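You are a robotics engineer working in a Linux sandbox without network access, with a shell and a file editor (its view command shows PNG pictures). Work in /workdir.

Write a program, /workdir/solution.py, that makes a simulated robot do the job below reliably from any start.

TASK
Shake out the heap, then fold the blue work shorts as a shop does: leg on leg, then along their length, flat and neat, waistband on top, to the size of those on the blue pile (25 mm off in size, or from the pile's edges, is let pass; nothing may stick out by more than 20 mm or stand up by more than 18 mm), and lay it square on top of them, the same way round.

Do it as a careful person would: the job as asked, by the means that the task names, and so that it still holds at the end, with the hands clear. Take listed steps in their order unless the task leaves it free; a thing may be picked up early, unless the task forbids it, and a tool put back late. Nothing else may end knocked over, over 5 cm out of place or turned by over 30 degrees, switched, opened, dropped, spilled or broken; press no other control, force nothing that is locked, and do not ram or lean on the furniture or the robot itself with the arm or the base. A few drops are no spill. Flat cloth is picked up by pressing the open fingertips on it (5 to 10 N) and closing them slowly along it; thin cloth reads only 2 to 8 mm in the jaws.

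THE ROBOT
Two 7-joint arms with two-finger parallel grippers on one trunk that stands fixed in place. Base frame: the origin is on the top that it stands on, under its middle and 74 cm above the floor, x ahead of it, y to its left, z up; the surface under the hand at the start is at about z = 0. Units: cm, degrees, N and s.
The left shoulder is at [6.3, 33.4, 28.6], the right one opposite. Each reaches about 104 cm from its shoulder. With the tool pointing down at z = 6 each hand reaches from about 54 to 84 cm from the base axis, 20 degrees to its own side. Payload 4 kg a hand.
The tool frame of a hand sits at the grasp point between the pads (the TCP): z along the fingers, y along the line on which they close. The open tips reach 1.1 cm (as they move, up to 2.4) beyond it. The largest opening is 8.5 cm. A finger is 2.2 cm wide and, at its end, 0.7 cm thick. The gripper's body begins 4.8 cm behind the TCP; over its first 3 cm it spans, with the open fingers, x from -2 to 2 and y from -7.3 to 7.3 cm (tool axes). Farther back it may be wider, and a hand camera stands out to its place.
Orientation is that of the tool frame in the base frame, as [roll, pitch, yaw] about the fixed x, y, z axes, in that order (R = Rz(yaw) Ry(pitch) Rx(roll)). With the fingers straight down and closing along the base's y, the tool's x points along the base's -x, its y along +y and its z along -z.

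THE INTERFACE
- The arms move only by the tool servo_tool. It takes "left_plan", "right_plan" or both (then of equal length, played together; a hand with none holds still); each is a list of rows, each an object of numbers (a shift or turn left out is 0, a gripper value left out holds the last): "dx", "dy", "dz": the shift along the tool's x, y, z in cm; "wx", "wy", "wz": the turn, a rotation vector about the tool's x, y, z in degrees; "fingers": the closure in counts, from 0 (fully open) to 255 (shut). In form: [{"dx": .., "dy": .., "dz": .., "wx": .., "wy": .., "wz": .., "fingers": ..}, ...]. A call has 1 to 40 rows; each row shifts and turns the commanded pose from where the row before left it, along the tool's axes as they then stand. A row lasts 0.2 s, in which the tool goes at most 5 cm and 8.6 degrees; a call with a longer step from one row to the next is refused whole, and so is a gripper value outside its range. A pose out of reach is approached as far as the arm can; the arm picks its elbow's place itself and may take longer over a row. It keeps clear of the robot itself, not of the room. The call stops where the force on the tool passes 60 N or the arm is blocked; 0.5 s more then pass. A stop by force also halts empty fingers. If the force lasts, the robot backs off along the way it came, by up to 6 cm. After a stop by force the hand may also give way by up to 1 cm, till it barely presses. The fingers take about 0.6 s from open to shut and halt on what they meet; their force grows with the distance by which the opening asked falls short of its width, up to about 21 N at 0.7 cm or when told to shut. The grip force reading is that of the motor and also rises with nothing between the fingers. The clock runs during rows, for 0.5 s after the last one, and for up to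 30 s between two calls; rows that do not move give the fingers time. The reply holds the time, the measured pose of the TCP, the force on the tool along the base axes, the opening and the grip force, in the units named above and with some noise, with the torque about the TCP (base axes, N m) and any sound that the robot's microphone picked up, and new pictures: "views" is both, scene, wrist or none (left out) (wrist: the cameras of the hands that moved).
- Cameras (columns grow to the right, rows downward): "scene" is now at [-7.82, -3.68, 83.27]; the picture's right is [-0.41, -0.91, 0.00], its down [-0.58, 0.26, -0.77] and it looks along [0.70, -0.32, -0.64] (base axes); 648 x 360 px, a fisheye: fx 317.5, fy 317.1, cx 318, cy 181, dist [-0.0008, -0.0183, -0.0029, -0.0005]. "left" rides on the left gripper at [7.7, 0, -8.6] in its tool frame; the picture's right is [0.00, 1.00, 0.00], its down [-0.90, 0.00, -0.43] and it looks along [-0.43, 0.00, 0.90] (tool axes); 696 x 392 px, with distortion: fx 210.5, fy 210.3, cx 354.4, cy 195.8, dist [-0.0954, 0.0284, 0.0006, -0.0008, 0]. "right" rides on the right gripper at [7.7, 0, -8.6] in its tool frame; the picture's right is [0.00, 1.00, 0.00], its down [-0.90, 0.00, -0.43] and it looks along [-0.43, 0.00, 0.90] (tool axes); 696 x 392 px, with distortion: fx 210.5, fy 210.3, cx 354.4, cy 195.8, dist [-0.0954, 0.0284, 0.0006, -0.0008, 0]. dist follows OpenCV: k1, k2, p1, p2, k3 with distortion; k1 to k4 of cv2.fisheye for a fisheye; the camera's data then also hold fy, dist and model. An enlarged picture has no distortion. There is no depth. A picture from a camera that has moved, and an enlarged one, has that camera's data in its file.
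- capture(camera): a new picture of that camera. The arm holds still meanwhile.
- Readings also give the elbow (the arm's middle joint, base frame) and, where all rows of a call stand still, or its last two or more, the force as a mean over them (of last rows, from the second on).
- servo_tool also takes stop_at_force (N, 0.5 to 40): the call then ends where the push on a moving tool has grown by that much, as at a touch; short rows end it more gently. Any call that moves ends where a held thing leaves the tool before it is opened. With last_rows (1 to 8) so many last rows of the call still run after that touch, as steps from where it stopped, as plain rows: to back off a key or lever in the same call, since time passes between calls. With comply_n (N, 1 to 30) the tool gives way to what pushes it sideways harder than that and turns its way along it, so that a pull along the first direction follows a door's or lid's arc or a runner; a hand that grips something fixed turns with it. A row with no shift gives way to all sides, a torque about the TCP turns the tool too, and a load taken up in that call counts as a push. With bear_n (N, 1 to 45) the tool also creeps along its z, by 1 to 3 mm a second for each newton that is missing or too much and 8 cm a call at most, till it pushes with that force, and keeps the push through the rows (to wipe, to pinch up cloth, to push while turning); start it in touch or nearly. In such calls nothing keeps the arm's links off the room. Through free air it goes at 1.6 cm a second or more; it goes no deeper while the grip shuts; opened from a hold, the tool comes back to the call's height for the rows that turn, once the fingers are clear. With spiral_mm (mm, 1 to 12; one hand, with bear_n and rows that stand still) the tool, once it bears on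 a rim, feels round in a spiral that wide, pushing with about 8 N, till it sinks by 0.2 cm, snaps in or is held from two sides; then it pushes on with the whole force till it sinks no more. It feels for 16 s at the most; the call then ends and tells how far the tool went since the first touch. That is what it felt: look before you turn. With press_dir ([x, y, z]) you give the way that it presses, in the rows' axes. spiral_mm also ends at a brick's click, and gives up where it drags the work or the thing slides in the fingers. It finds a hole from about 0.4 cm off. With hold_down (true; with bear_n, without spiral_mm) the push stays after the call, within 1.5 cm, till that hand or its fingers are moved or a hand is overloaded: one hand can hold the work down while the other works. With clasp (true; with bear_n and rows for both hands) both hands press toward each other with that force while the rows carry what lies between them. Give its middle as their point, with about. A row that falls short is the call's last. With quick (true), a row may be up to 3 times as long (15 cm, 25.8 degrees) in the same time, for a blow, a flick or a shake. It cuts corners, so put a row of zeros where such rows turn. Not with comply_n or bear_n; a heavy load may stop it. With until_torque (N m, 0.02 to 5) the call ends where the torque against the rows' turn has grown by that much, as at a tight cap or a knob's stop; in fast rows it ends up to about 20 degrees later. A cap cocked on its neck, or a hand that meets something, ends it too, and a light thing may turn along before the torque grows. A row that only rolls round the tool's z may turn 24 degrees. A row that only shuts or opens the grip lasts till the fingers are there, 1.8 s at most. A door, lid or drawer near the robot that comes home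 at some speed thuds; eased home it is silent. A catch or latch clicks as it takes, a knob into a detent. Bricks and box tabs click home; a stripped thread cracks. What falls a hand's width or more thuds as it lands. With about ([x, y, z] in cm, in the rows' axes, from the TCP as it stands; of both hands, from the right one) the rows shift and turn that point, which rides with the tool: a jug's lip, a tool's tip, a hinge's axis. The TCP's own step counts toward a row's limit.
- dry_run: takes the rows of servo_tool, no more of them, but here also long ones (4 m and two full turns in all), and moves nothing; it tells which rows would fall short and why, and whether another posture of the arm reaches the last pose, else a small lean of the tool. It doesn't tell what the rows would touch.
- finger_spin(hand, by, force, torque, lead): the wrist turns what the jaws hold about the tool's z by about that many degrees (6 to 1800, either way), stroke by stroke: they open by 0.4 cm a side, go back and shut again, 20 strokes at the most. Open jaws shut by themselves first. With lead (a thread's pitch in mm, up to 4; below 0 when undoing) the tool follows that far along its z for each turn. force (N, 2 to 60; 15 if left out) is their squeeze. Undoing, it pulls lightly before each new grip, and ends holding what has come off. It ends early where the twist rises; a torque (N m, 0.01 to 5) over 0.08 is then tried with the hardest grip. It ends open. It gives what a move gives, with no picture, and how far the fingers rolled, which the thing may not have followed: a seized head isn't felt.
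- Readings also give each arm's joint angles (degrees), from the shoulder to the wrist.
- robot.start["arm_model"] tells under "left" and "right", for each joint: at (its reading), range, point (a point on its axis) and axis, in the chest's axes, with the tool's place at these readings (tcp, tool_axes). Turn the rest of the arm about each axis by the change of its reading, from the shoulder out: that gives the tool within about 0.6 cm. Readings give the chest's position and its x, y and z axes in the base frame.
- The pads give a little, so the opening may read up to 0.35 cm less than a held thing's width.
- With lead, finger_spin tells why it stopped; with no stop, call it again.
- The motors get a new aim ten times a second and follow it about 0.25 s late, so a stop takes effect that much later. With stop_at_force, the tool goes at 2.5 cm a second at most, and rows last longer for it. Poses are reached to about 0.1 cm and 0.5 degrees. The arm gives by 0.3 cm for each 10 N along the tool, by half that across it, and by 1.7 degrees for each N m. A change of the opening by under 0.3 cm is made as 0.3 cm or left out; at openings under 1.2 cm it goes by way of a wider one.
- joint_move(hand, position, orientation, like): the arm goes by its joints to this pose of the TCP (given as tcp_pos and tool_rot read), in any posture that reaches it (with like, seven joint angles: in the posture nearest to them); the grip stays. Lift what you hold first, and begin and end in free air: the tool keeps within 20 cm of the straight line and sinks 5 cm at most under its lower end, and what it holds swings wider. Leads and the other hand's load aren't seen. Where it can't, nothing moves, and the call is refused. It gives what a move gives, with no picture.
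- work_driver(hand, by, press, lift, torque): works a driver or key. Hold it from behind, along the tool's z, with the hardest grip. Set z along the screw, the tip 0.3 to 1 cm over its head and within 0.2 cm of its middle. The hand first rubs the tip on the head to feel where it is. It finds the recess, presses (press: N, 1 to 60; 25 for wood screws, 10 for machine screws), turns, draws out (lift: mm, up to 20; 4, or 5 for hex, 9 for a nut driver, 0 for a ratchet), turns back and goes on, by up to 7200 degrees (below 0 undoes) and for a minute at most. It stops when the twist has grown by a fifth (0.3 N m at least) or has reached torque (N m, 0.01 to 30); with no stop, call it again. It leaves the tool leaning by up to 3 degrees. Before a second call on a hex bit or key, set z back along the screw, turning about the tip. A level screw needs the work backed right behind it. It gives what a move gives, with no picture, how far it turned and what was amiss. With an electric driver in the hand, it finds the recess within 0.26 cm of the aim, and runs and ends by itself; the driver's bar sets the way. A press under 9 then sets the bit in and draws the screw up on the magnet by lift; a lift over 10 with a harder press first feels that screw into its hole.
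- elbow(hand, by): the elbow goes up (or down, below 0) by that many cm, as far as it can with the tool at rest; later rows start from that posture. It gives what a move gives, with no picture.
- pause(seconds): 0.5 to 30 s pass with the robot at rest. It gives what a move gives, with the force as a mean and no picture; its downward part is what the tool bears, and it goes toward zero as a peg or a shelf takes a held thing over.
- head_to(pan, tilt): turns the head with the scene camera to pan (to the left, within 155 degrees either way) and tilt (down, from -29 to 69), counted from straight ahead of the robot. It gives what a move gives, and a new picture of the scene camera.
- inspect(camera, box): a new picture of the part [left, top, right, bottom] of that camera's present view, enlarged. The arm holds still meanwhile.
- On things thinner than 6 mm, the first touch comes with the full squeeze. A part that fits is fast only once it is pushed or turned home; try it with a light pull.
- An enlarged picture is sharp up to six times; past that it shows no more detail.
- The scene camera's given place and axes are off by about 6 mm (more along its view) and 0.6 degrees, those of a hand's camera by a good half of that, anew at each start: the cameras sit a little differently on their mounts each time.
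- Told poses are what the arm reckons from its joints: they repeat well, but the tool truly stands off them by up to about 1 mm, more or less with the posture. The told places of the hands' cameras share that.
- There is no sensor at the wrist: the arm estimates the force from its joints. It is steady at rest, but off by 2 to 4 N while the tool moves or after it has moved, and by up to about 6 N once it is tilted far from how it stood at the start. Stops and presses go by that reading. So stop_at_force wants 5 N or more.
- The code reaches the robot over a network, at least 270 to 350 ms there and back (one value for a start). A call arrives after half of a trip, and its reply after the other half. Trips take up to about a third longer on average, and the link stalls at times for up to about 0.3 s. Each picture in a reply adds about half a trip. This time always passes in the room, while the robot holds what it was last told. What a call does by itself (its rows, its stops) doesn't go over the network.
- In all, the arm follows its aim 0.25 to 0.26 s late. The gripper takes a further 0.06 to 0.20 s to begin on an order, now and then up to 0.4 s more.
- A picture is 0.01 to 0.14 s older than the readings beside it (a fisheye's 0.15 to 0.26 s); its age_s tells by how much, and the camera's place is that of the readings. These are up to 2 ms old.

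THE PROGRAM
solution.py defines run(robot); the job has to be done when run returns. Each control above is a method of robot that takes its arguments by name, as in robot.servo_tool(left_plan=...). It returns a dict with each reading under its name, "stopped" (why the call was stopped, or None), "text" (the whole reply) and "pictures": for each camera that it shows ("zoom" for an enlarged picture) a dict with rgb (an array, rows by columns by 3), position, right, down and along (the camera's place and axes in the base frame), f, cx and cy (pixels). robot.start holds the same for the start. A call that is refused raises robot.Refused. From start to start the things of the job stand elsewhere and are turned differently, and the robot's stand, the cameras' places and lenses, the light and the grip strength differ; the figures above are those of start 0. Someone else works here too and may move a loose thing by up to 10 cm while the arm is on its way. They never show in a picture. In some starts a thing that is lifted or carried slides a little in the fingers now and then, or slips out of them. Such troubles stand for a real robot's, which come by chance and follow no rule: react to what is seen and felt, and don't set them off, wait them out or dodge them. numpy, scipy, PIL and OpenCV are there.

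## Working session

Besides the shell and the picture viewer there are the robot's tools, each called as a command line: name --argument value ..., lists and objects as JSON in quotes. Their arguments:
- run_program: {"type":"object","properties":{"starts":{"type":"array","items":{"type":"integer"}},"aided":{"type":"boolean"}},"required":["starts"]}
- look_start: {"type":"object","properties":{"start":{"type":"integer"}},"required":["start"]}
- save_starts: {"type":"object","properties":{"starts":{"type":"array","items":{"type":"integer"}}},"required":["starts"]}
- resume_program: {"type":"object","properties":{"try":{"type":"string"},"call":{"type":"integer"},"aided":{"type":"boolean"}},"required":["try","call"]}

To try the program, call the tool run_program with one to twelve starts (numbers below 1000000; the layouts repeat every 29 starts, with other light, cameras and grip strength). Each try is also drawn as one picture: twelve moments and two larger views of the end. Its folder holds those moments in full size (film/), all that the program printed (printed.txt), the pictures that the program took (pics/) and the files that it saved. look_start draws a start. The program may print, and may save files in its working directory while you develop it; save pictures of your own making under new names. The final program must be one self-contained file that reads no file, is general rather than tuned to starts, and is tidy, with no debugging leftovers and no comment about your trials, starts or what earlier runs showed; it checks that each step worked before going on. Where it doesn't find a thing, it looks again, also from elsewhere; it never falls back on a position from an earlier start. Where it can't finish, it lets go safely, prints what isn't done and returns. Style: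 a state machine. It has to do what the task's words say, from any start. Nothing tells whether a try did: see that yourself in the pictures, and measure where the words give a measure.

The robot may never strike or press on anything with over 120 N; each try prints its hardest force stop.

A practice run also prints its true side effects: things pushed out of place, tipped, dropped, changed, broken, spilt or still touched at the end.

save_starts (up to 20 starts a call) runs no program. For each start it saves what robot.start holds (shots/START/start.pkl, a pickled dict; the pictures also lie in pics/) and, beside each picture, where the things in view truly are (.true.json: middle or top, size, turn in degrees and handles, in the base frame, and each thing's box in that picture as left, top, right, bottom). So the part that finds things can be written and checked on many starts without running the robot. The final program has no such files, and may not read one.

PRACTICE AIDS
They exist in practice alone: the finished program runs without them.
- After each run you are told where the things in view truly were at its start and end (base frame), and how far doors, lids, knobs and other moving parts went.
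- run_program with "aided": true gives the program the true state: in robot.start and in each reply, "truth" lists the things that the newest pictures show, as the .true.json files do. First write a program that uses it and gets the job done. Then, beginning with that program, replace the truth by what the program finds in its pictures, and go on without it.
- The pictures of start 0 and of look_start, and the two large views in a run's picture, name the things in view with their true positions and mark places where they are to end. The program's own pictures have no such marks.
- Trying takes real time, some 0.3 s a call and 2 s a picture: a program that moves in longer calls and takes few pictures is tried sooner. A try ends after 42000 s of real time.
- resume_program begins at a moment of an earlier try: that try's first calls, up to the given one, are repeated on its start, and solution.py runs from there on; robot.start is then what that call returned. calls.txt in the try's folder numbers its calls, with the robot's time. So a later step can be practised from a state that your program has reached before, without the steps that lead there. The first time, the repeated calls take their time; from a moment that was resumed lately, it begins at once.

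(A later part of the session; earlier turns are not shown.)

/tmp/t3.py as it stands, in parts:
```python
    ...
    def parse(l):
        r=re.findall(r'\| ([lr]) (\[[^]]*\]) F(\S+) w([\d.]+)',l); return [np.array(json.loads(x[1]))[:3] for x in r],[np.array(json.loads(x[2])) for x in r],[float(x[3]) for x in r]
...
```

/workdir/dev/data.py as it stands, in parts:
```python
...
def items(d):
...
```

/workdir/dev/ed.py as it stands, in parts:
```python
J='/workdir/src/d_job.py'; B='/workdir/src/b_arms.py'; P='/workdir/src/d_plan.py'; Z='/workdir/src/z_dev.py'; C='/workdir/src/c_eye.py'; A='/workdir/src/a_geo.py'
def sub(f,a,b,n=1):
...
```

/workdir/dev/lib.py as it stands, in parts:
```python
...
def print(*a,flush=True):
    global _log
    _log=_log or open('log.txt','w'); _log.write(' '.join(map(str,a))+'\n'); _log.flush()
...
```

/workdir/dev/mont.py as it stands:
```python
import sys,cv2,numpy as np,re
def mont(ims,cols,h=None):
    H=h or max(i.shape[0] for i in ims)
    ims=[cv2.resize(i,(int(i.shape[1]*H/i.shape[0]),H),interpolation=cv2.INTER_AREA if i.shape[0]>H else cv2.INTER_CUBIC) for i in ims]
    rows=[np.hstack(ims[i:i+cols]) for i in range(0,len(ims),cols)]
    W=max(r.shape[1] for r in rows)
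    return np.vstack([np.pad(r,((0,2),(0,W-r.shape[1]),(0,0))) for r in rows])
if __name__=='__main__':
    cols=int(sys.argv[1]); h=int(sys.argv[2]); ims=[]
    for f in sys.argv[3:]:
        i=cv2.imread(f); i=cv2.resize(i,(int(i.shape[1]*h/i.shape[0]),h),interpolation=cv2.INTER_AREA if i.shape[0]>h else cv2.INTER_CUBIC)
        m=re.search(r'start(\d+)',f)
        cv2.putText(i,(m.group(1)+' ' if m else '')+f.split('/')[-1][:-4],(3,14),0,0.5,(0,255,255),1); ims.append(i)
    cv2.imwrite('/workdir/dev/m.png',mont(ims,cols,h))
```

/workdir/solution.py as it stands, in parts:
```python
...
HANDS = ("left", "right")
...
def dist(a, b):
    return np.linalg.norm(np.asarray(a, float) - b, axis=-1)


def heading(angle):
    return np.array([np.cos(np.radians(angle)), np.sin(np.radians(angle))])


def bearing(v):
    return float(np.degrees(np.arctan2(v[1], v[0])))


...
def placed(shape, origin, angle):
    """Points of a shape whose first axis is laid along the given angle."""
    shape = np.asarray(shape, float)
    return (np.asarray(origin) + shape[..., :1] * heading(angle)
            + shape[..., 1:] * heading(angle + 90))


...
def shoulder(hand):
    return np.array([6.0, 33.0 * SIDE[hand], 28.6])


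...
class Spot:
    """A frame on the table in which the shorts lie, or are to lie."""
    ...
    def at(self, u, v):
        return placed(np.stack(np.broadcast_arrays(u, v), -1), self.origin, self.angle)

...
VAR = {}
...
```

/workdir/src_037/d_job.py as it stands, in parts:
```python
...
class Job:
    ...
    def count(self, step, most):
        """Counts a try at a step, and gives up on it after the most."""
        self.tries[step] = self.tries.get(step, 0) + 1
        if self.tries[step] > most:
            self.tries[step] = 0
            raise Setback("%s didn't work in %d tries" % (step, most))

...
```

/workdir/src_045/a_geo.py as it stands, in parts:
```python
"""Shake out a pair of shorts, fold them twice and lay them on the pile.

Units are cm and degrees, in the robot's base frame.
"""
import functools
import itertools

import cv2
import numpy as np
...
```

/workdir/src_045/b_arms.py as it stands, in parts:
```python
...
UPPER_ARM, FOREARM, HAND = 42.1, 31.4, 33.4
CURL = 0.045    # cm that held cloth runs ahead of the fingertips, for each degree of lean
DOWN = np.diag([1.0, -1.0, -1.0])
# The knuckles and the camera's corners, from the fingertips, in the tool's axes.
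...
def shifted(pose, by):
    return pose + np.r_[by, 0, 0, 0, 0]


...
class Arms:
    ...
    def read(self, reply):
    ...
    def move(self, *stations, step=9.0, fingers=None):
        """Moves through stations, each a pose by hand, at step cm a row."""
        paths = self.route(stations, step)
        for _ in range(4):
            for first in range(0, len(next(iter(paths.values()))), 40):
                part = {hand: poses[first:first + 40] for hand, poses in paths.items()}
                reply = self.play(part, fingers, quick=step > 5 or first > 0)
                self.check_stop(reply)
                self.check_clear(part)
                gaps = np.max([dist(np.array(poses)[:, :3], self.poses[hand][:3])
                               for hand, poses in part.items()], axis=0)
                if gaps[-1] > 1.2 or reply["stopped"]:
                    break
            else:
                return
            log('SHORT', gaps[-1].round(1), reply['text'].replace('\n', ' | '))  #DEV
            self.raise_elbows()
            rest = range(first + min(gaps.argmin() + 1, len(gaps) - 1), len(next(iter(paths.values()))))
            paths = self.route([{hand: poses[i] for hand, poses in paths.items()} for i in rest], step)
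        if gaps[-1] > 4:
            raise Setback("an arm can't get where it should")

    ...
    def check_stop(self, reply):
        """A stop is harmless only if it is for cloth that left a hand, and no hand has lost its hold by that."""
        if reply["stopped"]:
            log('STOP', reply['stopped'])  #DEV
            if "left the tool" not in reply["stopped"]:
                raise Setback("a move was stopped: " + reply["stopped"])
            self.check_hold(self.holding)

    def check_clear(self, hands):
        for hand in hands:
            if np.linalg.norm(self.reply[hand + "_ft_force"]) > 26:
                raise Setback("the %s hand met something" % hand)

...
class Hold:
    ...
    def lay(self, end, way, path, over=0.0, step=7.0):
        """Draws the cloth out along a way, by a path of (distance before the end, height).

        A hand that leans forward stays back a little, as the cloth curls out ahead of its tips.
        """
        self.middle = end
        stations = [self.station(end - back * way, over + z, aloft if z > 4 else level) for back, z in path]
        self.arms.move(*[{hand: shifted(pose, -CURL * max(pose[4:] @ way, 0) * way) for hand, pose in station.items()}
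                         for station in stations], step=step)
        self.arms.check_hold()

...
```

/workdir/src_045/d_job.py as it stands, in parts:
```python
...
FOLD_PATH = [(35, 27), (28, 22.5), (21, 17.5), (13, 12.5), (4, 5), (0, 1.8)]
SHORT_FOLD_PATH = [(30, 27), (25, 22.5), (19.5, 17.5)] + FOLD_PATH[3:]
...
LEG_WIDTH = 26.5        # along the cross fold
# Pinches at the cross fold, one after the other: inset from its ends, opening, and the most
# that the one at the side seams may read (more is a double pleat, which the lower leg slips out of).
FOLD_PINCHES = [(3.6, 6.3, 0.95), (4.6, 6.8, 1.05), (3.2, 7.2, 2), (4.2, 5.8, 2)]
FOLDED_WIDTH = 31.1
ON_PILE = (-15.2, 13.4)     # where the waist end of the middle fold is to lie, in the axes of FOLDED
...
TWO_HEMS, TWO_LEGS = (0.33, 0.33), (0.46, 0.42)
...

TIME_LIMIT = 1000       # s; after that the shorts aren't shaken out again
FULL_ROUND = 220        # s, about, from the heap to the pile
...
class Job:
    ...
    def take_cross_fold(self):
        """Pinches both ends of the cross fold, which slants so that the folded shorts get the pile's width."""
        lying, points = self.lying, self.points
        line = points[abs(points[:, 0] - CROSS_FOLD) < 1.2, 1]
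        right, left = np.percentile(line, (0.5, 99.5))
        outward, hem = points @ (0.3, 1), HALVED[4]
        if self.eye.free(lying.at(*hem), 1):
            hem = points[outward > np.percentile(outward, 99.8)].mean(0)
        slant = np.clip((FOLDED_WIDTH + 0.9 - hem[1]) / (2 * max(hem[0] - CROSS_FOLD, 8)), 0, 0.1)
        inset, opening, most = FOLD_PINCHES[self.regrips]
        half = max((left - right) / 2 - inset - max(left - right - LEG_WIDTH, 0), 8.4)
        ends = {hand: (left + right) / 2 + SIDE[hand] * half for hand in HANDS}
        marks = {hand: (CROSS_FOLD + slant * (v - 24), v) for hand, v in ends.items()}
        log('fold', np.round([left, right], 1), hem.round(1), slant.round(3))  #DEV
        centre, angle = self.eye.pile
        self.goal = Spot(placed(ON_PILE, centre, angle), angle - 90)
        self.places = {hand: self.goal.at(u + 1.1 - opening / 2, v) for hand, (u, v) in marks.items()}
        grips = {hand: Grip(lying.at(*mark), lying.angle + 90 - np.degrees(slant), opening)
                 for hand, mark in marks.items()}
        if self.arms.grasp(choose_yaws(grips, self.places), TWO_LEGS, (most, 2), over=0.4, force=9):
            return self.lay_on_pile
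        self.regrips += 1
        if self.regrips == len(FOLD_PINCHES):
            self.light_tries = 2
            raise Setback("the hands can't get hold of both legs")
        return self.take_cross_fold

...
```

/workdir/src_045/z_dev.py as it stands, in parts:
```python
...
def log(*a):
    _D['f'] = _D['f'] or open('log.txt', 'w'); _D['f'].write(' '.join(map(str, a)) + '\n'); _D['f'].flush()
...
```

```bash
cd /workdir && cat > /tmp/reg.py <<'E'
import re,glob,ast,numpy as np
def hd(a): return np.array([np.cos(np.radians(a)),np.sin(np.radians(a))])
def loc(p,o,a): d=np.array(p)[...,:2]-o; return np.stack([d@hd(a),d@hd(a+90)],-1)
for f in sorted(glob.glob('runs/04[345]_start*/log.txt')):
    L=open(f).read().split('\n'); st={}
    for i,l in enumerate(L):
        if l.startswith('NOTE halved'):
            m=re.match(r'NOTE halved (\S+) \[\s*(\S+)\s+(\S+?)\s*\] (\S+)',l); st={'o':np.array([float(m[2]),float(m[3])]),'a':float(m[4]),'mis':float(m[1])}
            T=L[i+2]; m=re.match(r'\s+T (.*) neck (\[.*?\]) top',T)
            if m: st['own']=loc(ast.literal_eval(m[1]),st['o'],st['a']); st['neck']=loc(ast.literal_eval(m[2]),st['o'],st['a'])
        if l.startswith('fold'):
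            st['slant']=float(l.split()[-1]); st['fold']=l
        if l.startswith('lifted'): st['w']=re.findall(r' w(\S+)',l)
        if l.startswith('fhang'):
            P=[np.array(ast.literal_eval(x)) for x in re.findall(r'\| [lr] (\[.*?\]) F',l)]; st['P']=P
            m=re.match(r'\s+T (.*) neck (\[.*?\]) top',L[i+1]); ax=np.degrees(np.arctan2(*(P[0]-P[1])[1::-1]))
            if m: st['hn']=loc(ast.literal_eval(m[2]),P[1][:2],ax); st['hw']=loc(ast.literal_eval(m[1]),P[1][:2],ax)[2:]; st['span']=np.hypot(*(P[0]-P[1])[:2]); st['lean']=[loc(p[4:],0,ax) for p in P]
        if l.startswith('FINAL final') and 'hn' in st:
            m=re.match(r'FINAL final own (.*) z (.*) top (\S+) quad (.*)',l); own=np.array(ast.literal_eval(m[1])); q=np.array(ast.literal_eval(m[4]))
            print(f[5:8],f.split('start')[1][:-8].rjust(3),'sl %.3f'%st['slant'],'hneck',st['neck'].round(1),'| hang n',st['hn'].round(1),'W',st['hw'][:,0].round(1),'span %.1f'%st['span'],'lean',np.round(st['lean']).astype(int).tolist(),'| neck',own[4],'W',own[2:4,0],'H',own[:2,0],'qx',q[:,0].min(),q[:,0].max(),st['w'])
E
python3 /tmp/reg.py
```

```text
043  34 sl 0.080 hneck [-1.8  0.4] | hang n [-3.9  5.4] W [ 8.5 11. ] span 14.4 lean [[-1, 4], [9, -2]] | neck [-14.9  14.3] W [1.1 2.4] H [15.1 12.6] qx -16.0 15.1 ['0.85', '0.68']
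043  43 sl 0.046 hneck [-1.1 -0.4] | hang n [-2.5  7.1] W [ 5.8 14.1] span 21.5 lean [[5, 19], [0, 0]] | neck [-16.2  13.6] W [-5.3  2.3] H [14.7 -5.8] qx -19.2 15.9 ['0.88', '0.73']
043  44 sl 0.032 hneck [-0.2 -0.4] | hang n [-2.   5.6] W [16.4  3.7] span 21.3 lean [[-2, 5], [2, -1]] | neck [-16.   13.6] W [ 3.4 -8.5] H [-13.   14.1] qx -16.9 14.8 ['1.06', '0.82']
043  44 sl 0.027 hneck [-0.4  0. ] | hang n [-0.5  4.9] W [16.6  8.5] span 21.7 lean [[-3, 6], [2, -1]] | neck [-14.4  13.2] W [ 4.  -4.5] H [-6.9 14. ] qx -17.3 14.4 ['0.92', '0.73']
043  46 sl 0.062 hneck [-1.6  1. ] | hang n [-2.2  4.8] W [14.8 13.3] span 21.0 lean [[0, 9], [0, 0]] | neck [-14.9  13.2] W [3.1 2.9] H [11.7 14.2] qx -17.0 10.7 ['0.65', '0.68']
043  49 sl 0.000 hneck [ 0.1 -0.4] | hang n [-4.   3.9] W [14.6 12.3] span 19.8 lean [[0, 0], [-2, 0]] | neck [-16.1  13.8] W [3.4 0.7] H [12.9 15. ] qx -16.1 13.8 ['0.54', '1.05']
043  51 sl 0.072 hneck [-1.7  1.6] | hang n [-1.3  3.1] W [16.1 12.9] span 21.0 lean [[1, -7], [0, 0]] | neck [-12.2  13.7] W [6.6 3.1] H [13.3 16.6] qx -15.6 16.9 ['0.69', '0.8']
043  54 sl 0.052 hneck [-1.6  1.8] | hang n [-1.4  7. ] W [ 2.8 16.6] span 21.6 lean [[-4, 17], [5, -18]] | neck [-12.1  11.3] W [-8.2  6.6] H [14.1 -5.6] qx -16.0 15.4 ['0.44', '0.67']
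044  30 sl 0.069 hneck [-0.3  0.8] | hang n [-2.2  3.3] W [15.6 13.9] span 19.2 lean [[12, 16], [0, 0]] | neck [-13.5  14.1] W [4.4 3.6] H [12.5 15.5] qx -15.5 12.7 ['0.72', '1.15']
044  33 sl 0.070 hneck [-0.5  0.3] | hang n [-2.7  2.7] W [14.2 14.4] span 19.3 lean [[4, 18], [1, 0]] | neck [-13.  14.] W [4.2 4.9] H [13.2 12.9] qx -16.0 14.4 ['0.73', '0.73']
044  35 sl 0.071 hneck [-0.1  0.5] | hang n [-3.   3.4] W [14.5 12.7] span 19.0 lean [[4, 19], [0, 0]] | neck [-13.6  14.1] W [4.4 3.2] H [12.7 13.7] qx -15.1 14.0 ['0.67', '0.67']
044  37 sl 0.061 hneck [-1.3 -0.3] | hang n [-3.8  5. ] W [12.4 14.6] span 19.1 lean [[4, 9], [0, 0]] | neck [-15.1  14.6] W [2.2 4.1] H [14.3 11.5] qx -15.8 15.6 ['0.92', '0.65']
044  38 sl 0.080 hneck [-1.9 -0. ] | hang n [-3.5  6. ] W [11.2 13.4] span 19.0 lean [[4, -16], [0, 0]] | neck [-12.4  13.4] W [4.1 5.6] H [15.9 16.3] qx -15.2 16.3 ['0.79', '0.76']
044  38 sl 0.000 hneck [ 1.2 -4.1] | hang n [-6.4  5.5] W [9.9 6.2] span 16.8 lean [[3, -17], [0, 0]] | neck [-14.5  10.2] W [4.8 1.1] H [14.2 16.4] qx -14.5 16.4 ['0.72', '0.65']
044  39 sl 0.064 hneck [-0.8 -0.1] | hang n [-3.6  2.9] W [14.6 13.5] span 19.2 lean [[-1, 17], [0, 0]] | neck [-15.   13.9] W [3.8 2.5] H [12.4 11.7] qx -15.9 12.4 ['0.7', '0.7']
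044  40 sl 0.053 hneck [-2.6  0.6] | hang n [-3.3  4. ] W [13.  14.7] span 19.2 lean [[1, 6], [1, -1]] | neck [-13.8  14.3] W [3.5 5.1] H [14.5 12.8] qx -16.1 15.9 ['0.68', '0.68']
044  48 sl 0.074 hneck [-2.1  2.4] | hang n [-1.4  2.2] W [11.4 16.2] span 19.1 lean [[-16, 12], [13, -15]] | neck [-13.9  10.7] W [0.8 4.5] H [12.2 13.9] qx -15.6 13.9 ['0.73', '0.75']
044  58 sl 0.080 hneck [-0.4  0.8] | hang n [-2.6  5. ] W [16.3 12.4] span 19.1 lean [[0, 0], [0, 0]] | neck [-11.6  15.3] W [7.4 4. ] H [15.9 16.7] qx -15.5 17.7 ['0.77', '0.73']
044  83 sl 0.065 hneck [-1.1  0.2] | hang n [-2.4  4.9] W [12.9 13.5] span 17.1 lean [[1, 15], [5, -16]] | neck [-14.6  11.5] W [3.5 3. ] H [15.  12.8] qx -15.9 13.9 ['0.76', '0.8']
045 107 sl 0.079 hneck [-0.4  0. ] | hang n [-4.4  2.7] W [13.1 12.4] span 19.1 lean [[0, 0], [0, 0]] | neck [-15.9  13.5] W [2.1 1.9] H [15.1 13.6] qx -18.0 15.1 ['0.71', '0.71']
045 112 sl 0.100 hneck [-0.1 -0.2] | hang n [-3.5  4.5] W [14.4 10.9] span 19.3 lean [[-3, 13], [5, -15]] | neck [-12.2  16.2] W [6.7 3.2] H [16.3 16. ] qx -14.8 16.3 ['0.47', '0.65']
045 112 sl 0.086 hneck [0.1 1.1] | hang n [-3.7  2.9] W [14.3  9.5] span 18.5 lean [[-3, 14], [5, -16]] | neck [-12.1  14.7] W [6.9 2.7] H [16.5 15.7] qx -14.4 17.3 ['0.65', '0.72']
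045  55 sl 0.082 hneck [-2.4  0.4] | hang n [-3.1  5.3] W [12.1 13.8] span 19.1 lean [[4, 19], [0, 0]] | neck [-14.2  14. ] W [2.4 4.2] H [14.7 12.6] qx -16.3 15.9 ['0.6', '0.6']
045  57 sl 0.034 hneck [-1.9  0.1] | hang n [-2.8  6.1] W [11.6 13.1] span 19.3 lean [[1, 5], [0, 0]] | neck [-14.7  13.7] W [2.2 4.1] H [16.2 13.3] qx -16.3 14.6 ['0.64', '0.68']
045  67 sl 0.088 hneck [-0.2  0.6] | hang n [-3.   4.4] W [14.9 12.9] span 19.4 lean [[6, -14], [0, 0]] | neck [-15.3  13.5] W [3.9 1.8] H [11.8 15.6] qx -16.4 15.6 ['0.68', '0.85']
045  77 sl 0.063 hneck [-0.4  1.3] | hang n [-2.1  1.8] W [13.4 10.1] span 18.3 lean [[-17, 12], [15, -16]] | neck [-11.9  14.4] W [6.7 4.2] H [15.6 17.3] qx -15.4 18.4 ['0.76', '0.73']
045  80 sl 0.088 hneck [-1.2  0.7] | hang n [-1.5  7. ] W [13.7 14.4] span 19.3 lean [[0, 0], [0, 0]] | neck [-15.   14.3] W [2.7 3.3] H [11.4 13.8] qx -16.2 15.0 ['0.76', '0.8']
045  87 sl 0.072 hneck [-0.4 -1.2] | hang n [-6.5  4.9] W [10.9 11.1] span 19.1 lean [[0, 0], [0, 0]] | neck [-16.8  13.5] W [1.5 1.4] H [15.  14.8] qx -16.8 16.1 ['0.65', '0.76']
045  99 sl 0.079 hneck [-1.  -1.4] | hang n [-3.   6.4] W [13.9 13.2] span 19.1 lean [[0, 0], [0, 0]] | neck [-15.1  15.7] W [3.7 3.6] H [14.  15.8] qx -15.1 15.8 ['0.72', '0.43']
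045  99 sl 0.079 hneck [-0.9 -0.1] | hang n [-4.3  5.4] W [12.6 12.9] span 19.7 lean [[0, 0], [0, 0]] | neck [-16.1  14.2] W [2.4 2.5] H [13.8 12. ] qx -16.2 13.1 ['0.68', '0.79']
```

```bash
cd /workdir && python3 dev/mont.py 4 330 runs/045_start77/v13_halved.jpg runs/045_start77/v15_fhang.jpg runs/045_start77/v16_placed.jpg runs/045_start77/v19_final.jpg runs/045_start112/v11_halved.jpg runs/045_start112/v13_fhang.jpg runs/045_start112/v14_placed.jpg runs/045_start112/v18_final.jpg runs/045_start112/v27_halved.jpg runs/045_start112/v29_fhang.jpg runs/045_start112/v30_placed.jpg runs/045_start112/v34_final.jpg
```

```text
(no output)
```

View /workdir/dev/m.png

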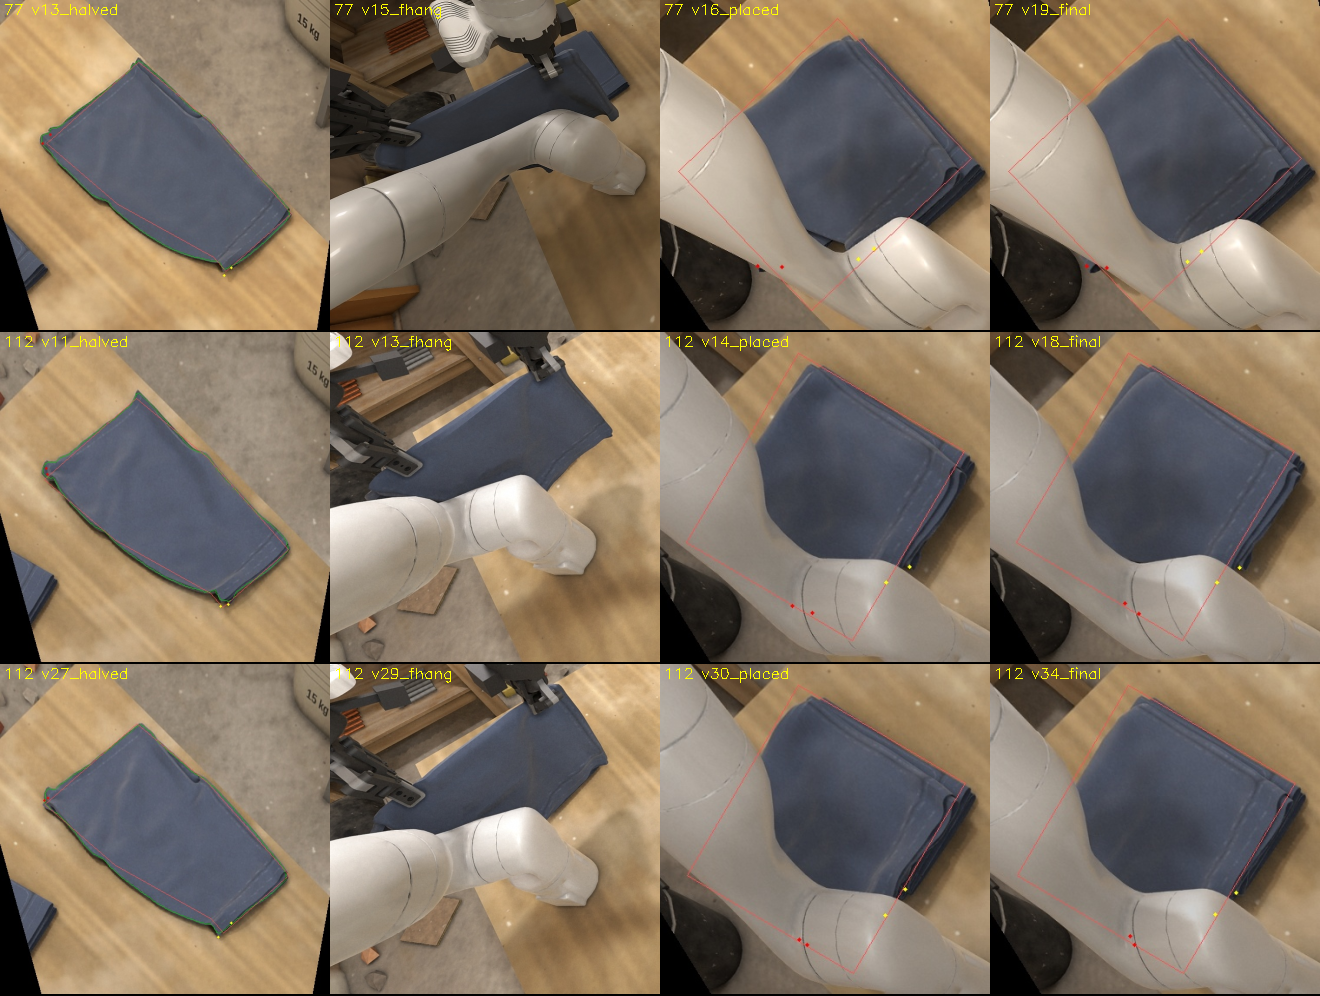

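```bash
cd /workdir && diff src_044/d_job.py src/d_job.py | head -80; cat > /tmp/ln.py <<'E'
import sys; sys.path.insert(0,'/workdir')
from solution import *
for name,c,a in (('77',(28.7,59.5),135),('112',(28.9,52.7),150),('87',(67.9,-14.3),57),('99',(61.8,-6.7),43),('107',(58.6,-15.7),47),('67',(71.3,-22.5),50),('55',(53.5,21.3),98),('57',(64.9,20.2),98)):
    g=Spot(placed(ON_PILE,np.array(c),a),a-90); sl=0.08
    pl={h:g.at(26.5+sl*(v-24)+1.1-3.15,v) for h,v in (('left',23),('right',3.7))}
    ax=bearing(pl['left']-pl['right']); way=heading(ax-90)
    cramped = any(dist(pl[hand] - FOLD_PATH[0][0] * way, shoulder(hand)[:2]) < 13 for hand in HANDS)
    path = SHORT_FOLD_PATH if cramped else FOLD_PATH
    print(name,cramped)
    for h in HANDS:
        P=[(aloft if z>4 else level)(h,pl[h]-b*way,3.2+z,ax) for b,z in path]
        print('  ',h,[ (int(p[4:]@way),int(p[4:]@heading(ax))) for p in P], 'zend %.1f'%P[-1][2])
E
python3 /tmp/ln.py
```

```text
19c19
< CROSS_FOLD = 26.0       # from the waist, at the side seams
---
> CROSS_FOLD = 26.5       # from the waist, at the side seams
24c24,25
< FOLDED_WIDTH = 30.4
---
> FOLDED_WIDTH = 31.1
> ON_PILE = (-15.2, 13.4)     # where the waist end of the middle fold is to lie, in the axes of FOLDED
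353,355c354,357
<         outward = points @ (0.3, 1)
<         hem = points[outward > np.percentile(outward, 99.8)].mean(0)
<         slant = np.clip((FOLDED_WIDTH + 0.9 - hem[1]) / (2 * max(hem[0] - CROSS_FOLD, 8)), 0, 0.08)
---
>         outward, hem = points @ (0.3, 1), HALVED[4]
>         if self.eye.free(lying.at(*hem), 1):
>             hem = points[outward > np.percentile(outward, 99.8)].mean(0)
>         slant = np.clip((FOLDED_WIDTH + 0.9 - hem[1]) / (2 * max(hem[0] - CROSS_FOLD, 8)), 0, 0.1)
362c364
<         self.goal = Spot(placed((-FOLDED_WIDTH / 2, 13.4), centre, angle), angle - 90)
---
>         self.goal = Spot(placed(ON_PILE, centre, angle), angle - 90)
422c424
<         self.done = inside and plain > 0.03 and 1.8 < min(seam) and max(seam) < 7.3 and np.ptp(seam) < 3
---
>         self.done = inside and plain > 0.03 and 1.8 < min(seam) < 6.4 and np.ptp(seam) < 3
77 False
   left [(-19, -27), (-17, -14), (-8, -5), (0, 0), (0, 0), (0, 0)] zend 5.0
   right [(9, 8), (14, 10), (19, 13), (29, 17), (42, 22), (51, 26)] zend 5.9
112 True
   left [(-44, -4), (-33, -2), (-20, -1), (-5, 0), (0, 0), (0, 0)] zend 5.0
   right [(8, 2), (12, 3), (18, 4), (26, 6), (40, 8), (48, 9)] zend 5.8
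87 False
   left [(0, 0), (0, 0), (3, 0), (13, 1), (26, 2), (33, 3)] zend 5.6
   right [(0, 0), (0, 0), (0, 0), (0, 0), (0, 0), (0, 0)] zend 5.0
99 False
   left [(0, 0), (0, 0), (0, 0), (2, 1), (13, 5), (18, 6)] zend 5.4
   right [(0, 0), (0, 0), (0, 0), (0, 0), (0, 0), (0, 0)] zend 5.0
107 False
   left [(0, 0), (0, 0), (0, 0), (4, 1), (16, 3), (22, 4)] zend 5.4
   right [(0, 0), (0, 0), (0, 0), (0, 0), (0, 0), (0, 0)] zend 5.0
67 False
   left [(2, 0), (9, 2), (17, 3), (27, 4), (42, 6), (52, 8)] zend 5.9
   right [(0, 0), (0, 0), (0, 0), (0, 0), (0, 0), (0, 0)] zend 5.0
55 False
   left [(-23, 6), (-10, 2), (0, 0), (0, 0), (0, 0), (0, 0)] zend 5.0
   right [(0, 0), (0, 0), (0, 0), (0, 0), (1, 1), (0, 12)] zend 5.2
57 False
   left [(-4, 1), (0, 0), (0, 0), (0, 0), (0, 0), (0, 0)] zend 5.0
   right [(0, 0), (0, 0), (0, 0), (5, 3), (13, 7), (19, 10)] zend 5.4
```

```bash
cd /workdir && for f in runs/04[45]_start*/log.txt; do awk -v f=$f '/^== take_cross_fold/{c=1} /^== (lay_on_pile|recover)/{if(s)print f, s; s="";c=0} c&&/^(pinch|lifted)/{n=split($0,a," "); w=""; for(i=1;i<=n;i++) if(a[i]~/^w[0-9]/) w=w" "a[i]; s=s" | "$1 w}' $f; done
```

```text
runs/044_start30/log.txt  | pinch w1.05 w1.27 | lifted w0.72 w1.15
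runs/044_start33/log.txt  | pinch w0.81 w0.73 | lifted w0.73 w0.73
runs/044_start35/log.txt  | pinch w0.87 w0.67 | lifted w0.67 w0.67
runs/044_start37/log.txt  | pinch w1.0 w0.65 | lifted w0.92 w0.65
runs/044_start38/log.txt  | pinch w1.15 w0.79 | lifted w0.79 w0.76
runs/044_start38/log.txt  | pinch w0.76 w0.79 | lifted w0.72 w0.65
runs/044_start39/log.txt  | pinch w0.74 w0.9 | lifted w0.7 w0.7
runs/044_start40/log.txt  | pinch w0.99 w0.75 | lifted w0.68 w0.68
runs/044_start48/log.txt  | pinch w0.81 w0.83 | lifted w0.73 w0.75
runs/044_start58/log.txt  | pinch w0.8 w0.84 | lifted w0.77 w0.73
runs/044_start83/log.txt  | pinch w1.08 w0.8 | lifted w1.04 w0.76 | pinch w1.04 w0.88 | lifted w0.76 w0.8
runs/045_start107/log.txt  | pinch w0.81 w0.81 | lifted w0.71 w0.71
runs/045_start112/log.txt  | pinch w1.04 w0.65 | lifted w0.47 w0.65
runs/045_start112/log.txt  | pinch w0.72 w0.72 | lifted w0.65 w0.72
runs/045_start55/log.txt  | pinch w0.65 w0.6 | lifted w0.6 w0.6
runs/045_start57/log.txt  | pinch w0.64 w0.79 | lifted w0.64 w0.68
runs/045_start67/log.txt  | pinch w0.72 w0.88 | lifted w0.68 w0.85
runs/045_start77/log.txt  | pinch w0.87 w0.76 | lifted w0.76 w0.73
runs/045_start80/log.txt  | pinch w0.76 w1.01 | lifted w0.76 w0.8
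runs/045_start87/log.txt  | pinch w1.2 w1.03 | lifted w0.65 w0.76
runs/045_start99/log.txt  | pinch w0.79 w0.79 | lifted w0.72 w0.43
runs/045_start99/log.txt  | pinch w0.89 w0.89 | lifted w0.68 w0.79
```

```bash
cd /workdir && python3 dev/mont.py 3 420 $(for s in 87 67 99 107 80 77 112 55 57; do ls runs/045_start$s/v*_halved.jpg | tail -1; done); grep -h "NOTE halved\|NOTE ends\|NOTE gap" runs/045_start*/log.txt
```

```text
NOTE ends 1.9 [45.75, 44.75] w 36.4
NOTE gap 9.8 at 42.1 1.8
NOTE gap 4.8 at 42.1 1.9
NOTE gap 1.8 at 42.1 2.2
NOTE halved 0.056 [16.1 20.4] -72.4 area 936 seam [0.088 4.54  3.74 ]
NOTE ends 0.5 [45.25, 45.25] w 37.7
NOTE gap 7.8 at 42.1 0.4
NOTE gap 2.2 at 42.1 0.2
NOTE halved 0.066 [ 41.8 -16.2] 41.4 area 1135 seam [0.089 4.54  3.74 ]
NOTE ends 0.1 [45.75, 44.75] w 36.9
NOTE gap 8.8 at 42.1 -0.2
NOTE gap 3.8 at 42.1 -0.1
NOTE halved 0.085 [ 42.3 -16.4] 41.3 area 1169 seam [0.081 4.7   3.74 ]
NOTE ends 1.1 [47.0, 45.5] w 36.2
NOTE gap 6.5 at 42.9 0.9
NOTE gap 1.2 at 42.9 1.0
NOTE halved 0.114 [ 21.2 -14.3] -35.8 area 1221 seam [0.12 3.42 4.22]
NOTE ends 0.4 [47.25, 46.25] w 37.3
NOTE gap 8.2 at 43.6 0.0
NOTE gap 4.2 at 43.6 0.1
NOTE halved 0.114 [19.4 -5.1] -54.1 area 1223 seam [0.124 3.42  4.06 ]
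NOTE ends 0.2 [46.75, 46.0] w 35.9
NOTE gap 8.2 at 43.3 -0.1
NOTE gap 3.0 at 43.3 -0.4
NOTE halved 0.101 [ 38.9 -29.3] 41.6 area 1207 seam [0.09 5.34 4.54]
NOTE ends -1.0 [46.0, 45.25] w 35.9
NOTE gap 8.8 at 42.5 -1.1
NOTE gap 5.8 at 42.5 -2.0
NOTE gap 1.8 at 42.5 -2.4
NOTE halved 0.097 [ 41.3 -13. ] 41.4 area 1200 seam [0.093 5.18  3.9  ]
NOTE ends -0.9 [45.75, 46.25] w 37.3
NOTE gap 8.0 at 42.9 -1.4
NOTE gap 3.8 at 42.9 -1.8
NOTE halved 0.075 [ 41.  -24.2] 53.6 area 1173 seam [0.114 3.74  4.7  ]
NOTE ends 0.6 [46.0, 44.5] w 36.7
NOTE gap 6.5 at 41.9 0.6
NOTE gap 1.5 at 41.9 0.4
NOTE halved 0.085 [16. 18.] -44.0 area 1174 seam [0.123 3.9   3.42 ]
NOTE ends -0.5 [46.25, 44.75] w 36.3
NOTE gap 6.2 at 42.1 -0.6
NOTE gap 2.0 at 42.1 -0.4
NOTE halved 0.072 [14.7 23.2] -64.3 area 937 seam [0.133 2.94  3.74 ]
NOTE ends 0.8 [45.75, 44.75] w 36.0
NOTE gap 7.8 at 42.1 0.4
NOTE gap 4.5 at 42.1 0.4
NOTE gap 1.5 at 42.1 0.6
NOTE halved 0.078 [13.4 22.7] -61.7 area 950 seam [0.126 3.26  3.74 ]
```

```bash
cd /workdir && cat dev/ed.py; python3 - <<'E'
def sub(f,a,b):
    s=open(f).read(); assert s.count(a)==1,(f,a,s.count(a)); open(f,'w').write(s.replace(a,b))
B,J,A='src/b_arms.py','src/d_job.py','src/a_geo.py'
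sub(B,"CURL = 0.045    # cm that held cloth runs ahead of the fingertips, for each degree of lean\n",
      "CURL = 0.045    # cm that held cloth runs ahead of the fingertips, for each degree of lean up to 30\n")
sub(B,"""        self.arms.move(*[{hand: shifted(pose, -CURL * max(pose[4:] @ way, 0) * way) for hand, pose in station.items()}
                         for station in stations], step=step)
""","""        self.arms.move(*[{hand: shifted(pose, -CURL * np.clip(pose[4:] @ way, 0, 30) * way)
                          for hand, pose in station.items()} for station in stations], step=step)
""")
sub(B,"""                self.check_stop(reply)
                self.check_clear(part)
                gaps = np.max([dist(np.array(poses)[:, :3], self.poses[hand][:3])
                               for hand, poses in part.items()], axis=0)
                if gaps[-1] > 1.2 or reply["stopped"]:
                    break
            else:
                return
""","""                self.check_stop(reply)
                gaps = np.max([dist(np.array(poses)[:, :3], self.poses[hand][:3])
                               for hand, poses in part.items()], axis=0)
                short = gaps[-1] > 1.2 or reply["stopped"]
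                if short:
                    break
            self.check_clear(paths)
            if not short:
                return
""")
sub(J,"""# Pinches at the cross fold, one after the other: inset from its ends, opening, and the most
# that the one at the side seams may read (more is a double pleat, which the lower leg slips out of).
FOLD_PINCHES = [(3.6, 6.3, 0.95), (4.6, 6.8, 1.05), (3.2, 7.2, 2), (4.2, 5.8, 2)]
""","""# Pinches at the cross fold, one after the other: inset from its ends, opening, the least that the hands
# must read, and the most at the side seams (more is a double pleat, which the lower leg slips out of).
FOLD_PINCHES = [(3.6, 6.3, 0.52, 0.95), (4.6, 6.8, 0.52, 1.05), (3.2, 7.2, 0.46, 2), (4.2, 5.8, 0.46, 2)]
""")
sub(J,"inset, opening, most = FOLD_PINCHES","inset, opening, least, most = FOLD_PINCHES")
sub(J,"self.places), TWO_LEGS, (most, 2), over","self.places), (least, least), (most, 2), over")
sub(J,"TIME_LIMIT = 1000 ","TIME_LIMIT = 1300 ")
sub(A,'''"""Shake out a pair of shorts, fold them twice and lay them on the pile.

Units''','''"""Shake out a pair of shorts, fold them twice and lay them on the pile.

The shorts pass from hand to hand by their lowest corner till they hang by both
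hems, which brings the waistband out. By that they are shaken and laid open. Hung
by their middle line they fall leg on leg; hung by their cross fold they are laid
on the pile and patted flat. Job holds the states.

Units''')
E
cat > dev/clean.sh <<'E'
cd /workdir; cat src/a_geo.py src/b_arms.py src/c_eye.py src/d_plan.py src/d_job.py | grep -v '#DEV' | sed "s/VAR\['limit'\]/TIME_LIMIT/" > solution.py; python3 -m py_compile solution.py
E
sh dev/clean.sh; wc -l solution.py; grep -n "log(\|note(\|show(\|VAR\|tell()\|seen_truth\|side_look\|final_look\|truth" solution.py; python3 -m pyflakes solution.py; awk 'length>120' solution.py; cat dev/mock.py
```

```text
J='/workdir/src/d_job.py'; B='/workdir/src/b_arms.py'; P='/workdir/src/d_plan.py'; Z='/workdir/src/z_dev.py'; C='/workdir/src/c_eye.py'; A='/workdir/src/a_geo.py'
def sub(f,a,b,n=1):
    s=open(f).read(); assert s.count(a)>=1,(f,a); open(f,'w').write(s.replace(a,b) if n==0 else s.replace(a,b,n))
def cut(f,a,b,new):
    s=open(f).read(); i=s.index(a); j=s.index(b,i); open(f,'w').write(s[:i]+new+s[j:])
1752 solution.py
251:    light = sample(picture, np.log(red + 10), lifted(GRID, 0))[0]
793:        self.light = np.log(picture["rgb"].astype("f4").mean(-1) + 10)
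    print("The shorts lie folded on the pile." if job.done else "Not done: the shorts aren't folded." if job.pats is None
"""Kinematic stand-in: checks row limits, reach and code paths with drawn pictures."""
import sys,os,pickle,glob,inspect as I; sys.path.insert(0,'/workdir/dev'); import cam
st=int(sys.argv[1]); d=f'/tmp/mock_start{st}'; os.makedirs(d,exist_ok=True); os.chdir(d)
for f in glob.glob('*.jpg'): os.remove(f)
exec(open('/workdir/solution.py').read())
TB=pickle.load(open('/workdir/dev/tables.pkl','rb'))[st%29]; PL=pickle.load(open('/workdir/dev/piles.pkl','rb'))[st%29]
wide=cam.load(sorted(glob.glob(f'/workdir/runs/0[01]*_start{st%29}/pics/005_scene.png'))[-1])
exec(open('/workdir/dev/fake.py').read()); _D['st']=st
class Refused(Exception): pass
class Robot:
    Refused=Refused
    def __init__(s):
        s.p={h:np.array([40.,30*SIDE[h],30]) for h in HANDS}; s.R={h:DOWN.copy() for h in HANDS}; s.w=dict.fromkeys(HANDS,8.5); s.t=0; s.start=s.rep(); s.taut=iter([56]*40)
    def rep(s,**k):
        r={'time':round(s.t,1),'stopped':None,'text':'','pictures':{},**k}
        for h in HANDS:
            r[h+'_tcp_pos']=s.p[h].tolist(); r[h+'_tool_rot']=Rotation.from_matrix(s.R[h]).as_euler('xyz',degrees=True).tolist(); r[h+'_width']=s.w[h]; r[h+'_ft_force']=[0,0,0]; r[h+'_joint angles']=[-SIDE[h]*bearing(s.p[h]-shoulder(h)),0,0,0,0,0,0]
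            w=s.p[h]-31*s.R[h][:,2]-shoulder(h); D=np.linalg.norm(w); e=np.arctan2(w[2],np.hypot(*w[:2]))+np.arccos(np.clip((42.1**2+D*D-31.4**2)/(2*42.1*D),-1,1))
            r[h+'_elbow']=shoulder(h)+42.1*np.r_[np.cos(e)*unit(w[:2]),np.sin(e)]
        return r
    def servo_tool(s,left_plan=None,right_plan=None,quick=False,stop_at_force=None,**k):
        P={h:p for h,p in (('left',left_plan),('right',right_plan)) if p}; n={len(p) for p in P.values()}; assert len(n)==1 and 1<=min(n)<=40,n
        lim=next(s.taut) if stop_at_force else 999; worst=0; gap=99; roll=0
        for i in range(min(n)):
            for h,p in P.items():
                r=p[i]; dd=np.array([r.get(x,0) for x in ('dx','dy','dz')]); w=np.array([r.get(x,0) for x in ('wx','wy','wz')]); m=3 if quick else 1
                assert np.linalg.norm(dd)<=5*m and np.linalg.norm(w)<=8.6*m,(i,h,dd,w)
                s.p[h]=s.p[h]+s.R[h]@dd; s.R[h]=s.R[h]@Rotation.from_rotvec(w,degrees=True).as_matrix()
                if 'fingers' in r: assert 0<=r['fingers']<=255; s.w[h]=max(0.8,8.5*(1-r['fingers']/255))
                a=s.R[h][:,2]; worst=max(worst,float(posture(h,s.p[h]+TIP*a,np.degrees(np.arccos(np.clip(-a[2],-1,1)))*unit(a[:2]))[0]))
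                out=bearing(s.p[h]-31*a-shoulder(h)); x=s.R[h][:,0]; lean=np.degrees(np.arccos(np.clip(-a[2],-1,1)))*unit(a[:2]); yw=bearing((tool_axes([0,0,0,0,*lean])@DOWN).T@x)
                roll=max(roll,abs(wrap(yw-out)))
            s.t+=0.2
            A=Arms.__new__(Arms); A.reply=s.rep(); pts={h:[(x,r) for a,b,r in A.links()[4*k:4*k+4]+A.grippers()[3*k:3*k+3] for x in np.linspace(a,b,6)] for k,h in enumerate(HANDS)}
            gap=min(gap,min(dist(x,y)-r-q for x,r in pts['left'] for y,q in pts['right']))
            if dist(s.p['left'],s.p['right'])>lim: break
        if worst>1 or gap<2 or roll>135: log('  MOCK strain %.1f gap %.1f roll %.0f'%(worst,gap,roll),[f.function for f in I.stack()[2:5]],s.p['left'].round(),s.p['right'].round())
        s.t+=0.9; return s.rep()
    def joint_move(s,hand,position,orientation,like=None):
        s.p[hand]=np.array(position); s.R[hand]=Rotation.from_euler('xyz',orientation,degrees=True).as_matrix(); s.t+=6; return s.rep()
    def draw(s,p): return drawn(p,TB,(np.array(PL[:2]),PL[2]))
    def elbow(s,hand,by): return s.rep()
    def head_to(s,pan,tilt): return s.rep(pictures={'scene':s.draw(wide)})
    def capture(s,camera):
        if camera=='scene': return s.rep(pictures={camera:s.draw(wide)})
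        R=s.R[camera]; p=dict(rgb=np.zeros((392,696,3),'u1'),position=s.p[camera]+R@[7.7,0,-8.6],right=R@[0,1,0],down=R@[-.9,0,-.43],along=R@[-.43,0,.9],f=210,cx=348,cy=196)
        s.hp=p; return s.rep(pictures={camera:s.draw(p)})
    def inspect(s,camera,box):
        assert box[2]>box[0] and box[3]>box[1]
        if camera!='scene': return {'pictures':{'zoom':s.draw(dict(s.hp,rgb=np.zeros((784,1392,3),'u1'),f=420,cx=696,cy=392))}}
        r=cam.ray(wide,[[(box[0]+box[2])/2,(box[1]+box[3])/2],[box[0],box[1]]]); a=r[0]; rt=unit(np.cross(wide['down'],a))
        p=dict(rgb=np.zeros((648,648,3),'u1'),position=np.array(wide['position']),along=a,right=rt,down=np.cross(a,rt),f=324*317/(max(box[2]-box[0],box[3]-box[1])/2),cx=324,cy=324)
        return {'pictures':{'zoom':s.draw(p)}}
_D['truth']={'own_corners':[[0,0,0]]*4,'neck':[0,0,0],'top_z':0,'lies_open':0,'corners':[[0,0,0]]*4}
run(Robot()); print(st,open('log.txt').read() if len(sys.argv)>2 else ''.join(l for l in open('log.txt') if l.startswith(('plan','  MOCK','SETB','Trace','NOTE','pair ','apex'))))
python3.13: No module named pyflakes
```

```bash
cd /workdir && cat dev/fake.py; python3 - <<'E'
import ast,re,collections
src=open('/workdir/solution.py').read(); t=ast.parse(src)
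names=collections.Counter()
for n in ast.walk(t):
    if isinstance(n,ast.Name) and isinstance(n.ctx,ast.Load): names[n.id]+=1
    if isinstance(n,ast.Attribute) and isinstance(n.ctx,ast.Load): names[n.attr]+=1
for n in ast.walk(t):
    if isinstance(n,(ast.FunctionDef,ast.ClassDef)) and not names[n.name] and not n.name.startswith('__'): print('unused def',n.name)
    if isinstance(n,ast.Attribute) and isinstance(n.ctx,ast.Store) and not names[n.attr]: print('unused attr',n.attr,n.lineno)
    if isinstance(n,ast.Name) and isinstance(n.ctx,ast.Store) and not names[n.id]: print('unused name',n.id,n.lineno)
    if isinstance(n,(ast.Import,ast.ImportFrom)):
        for a in n.names:
            if not names[(a.asname or a.name)]: print('unused import',a.name)
for f in ast.walk(t):
    if isinstance(f,ast.FunctionDef):
        st={n.id for n in ast.walk(f) if isinstance(n,ast.Name) and isinstance(n.ctx,ast.Store)}|{a.arg for a in f.args.args}
        ld={n.id for n in ast.walk(f) if isinstance(n,ast.Name) and isinstance(n.ctx,ast.Load)}
        if st-ld-{'_','self'}: print(f.name,st-ld)
import builtins
defined={n.name for n in ast.walk(t) if isinstance(n,(ast.FunctionDef,ast.ClassDef))}|{n.id for n in ast.walk(t) if isinstance(n,ast.Name) and isinstance(n.ctx,ast.Store)}|{a.arg for n in ast.walk(t) if isinstance(n,ast.arguments) for a in n.args+([n.vararg] if n.vararg else [])+([n.kwarg] if n.kwarg else [])}|{(a.asname or a.name) for n in ast.walk(t) if isinstance(n,(ast.Import,ast.ImportFrom)) for a in n.names}|set(dir(builtins))|{'setback'}
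print('undefined',{n.id for n in ast.walk(t) if isinstance(n,ast.Name)}-defined)
E
```

```text
# ---- drawn stand-ins for the cloth
import inspect as I
OPEN=[(0,18.7),(26,27),(44.5,29),(44.5,3.3),(27,2),(26,0),(27,-2),(44.5,-3.3),(44.5,-29),(26,-27),(0,-18.7)]
NARROW=[(u,v*0.4 if abs(v)<4 else v) for u,v in OPEN]
_F={'done':0}
def shape(pile):
    names=('take_heap','take_tail','check_pair','check_open','close_gap','check_halved','look_round','take_cross_fold','lay_on_pile','pat_flat','lay_open','lay_halved','recover','check_done','shake_out')
    who=[f.function for f in I.stack(0) if f.function in names][0]; job=_D['job']
    P=lambda s,sp: placed(s,sp.origin,sp.angle)
    if who=='take_tail': return P([(12,0),(20,6),(45,8),(45,-8),(20,-6)],job.plan.tail[job.holder]),None,0.5
    if who=='check_pair':
        _F['p']=_F.get('p',0)+1
        if job.keeper is None or _F['p']==2: return P([(-34,12*(-1)**_D['st']),(0,26),(0,-26)],job.pair_spot),None,0.5
        if len(job.spans)==2 and _D['st']%3==0: return P([(-30,5),(-24,14),(0,26),(0,-26),(-30,-18.5)],job.pair_spot),P([(-25.7,4),(-25.7,-18)],job.pair_spot),0.5
        return P([(-31,18.5),(0,26),(0,-26),(-31,-18.5)],job.pair_spot),P([(-26.7,18),(-26.7,-18)],job.pair_spot),0.5
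    if who in('check_open','close_gap'): return P(OPEN if who=='check_open' else NARROW,job.plan.open),P([(4.3,19),(4.3,-19)],job.plan.open),0.5
    if who=='check_halved': return P(HALVED,job.plan.halved),P([(4.3,0),(4.3,18)],job.plan.halved),0.5
    if who=='check_done':
        _F['done']+=1
        return placed(FOLDED,*pile),P([(4.3,0),(4.3,18)],job.goal) if _F['done']>2 or not VAR.get('redo') else None,4.2
    if who in ('lay_on_pile','pat_flat','shake_out'): return placed(FOLDED,*pile),None,3.2
    return placed([(-46,-9),(-28,-9),(-26,10),(-46,8)],pile[0],round(pile[1]/45)*45 if pile[1]<120 else 145),None,0.5
def drawn(p,table,pile):
    im=np.full(p['rgb'].shape,(120,100,80),'u1')
    def poly(P,z,c):
        uv,ok=project(p,lifted(outline(np.asarray(P,float),1),z)); cv2.fillPoly(im,[np.round(np.clip(uv,-2000,2000)*8).astype('i4')],c,cv2.LINE_AA,shift=3)
    poly(table,0,(200,150,90)); poly(placed(FOLDED,*pile),3.2,(80,85,100))
    s,seam,z=shape(pile); poly(s,z,(80,85,100))
    if seam is not None:
        uv,_=project(p,lifted(np.linspace(*seam,20),z)); cv2.polylines(im,[np.round(uv*8).astype('i4')],False,(56,60,70),2,cv2.LINE_AA,3)
    return dict(p,rgb=im)
Eye.hanging_length=lambda s,v,h: 62.0 if _D['job'].tails or _D['st']%2 else 45.0
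unused def run
unused name _ 145
unused name _ 145
unused name _ 221
unused name _ 223
unused name _ 223
unused name _ 273
unused name _ 532
unused name _ 625
unused name _ 840
unused name _ 1212
unused name _ 478
unused name _ 553
unused name _ 592
unused name _ 471
undefined set()
```

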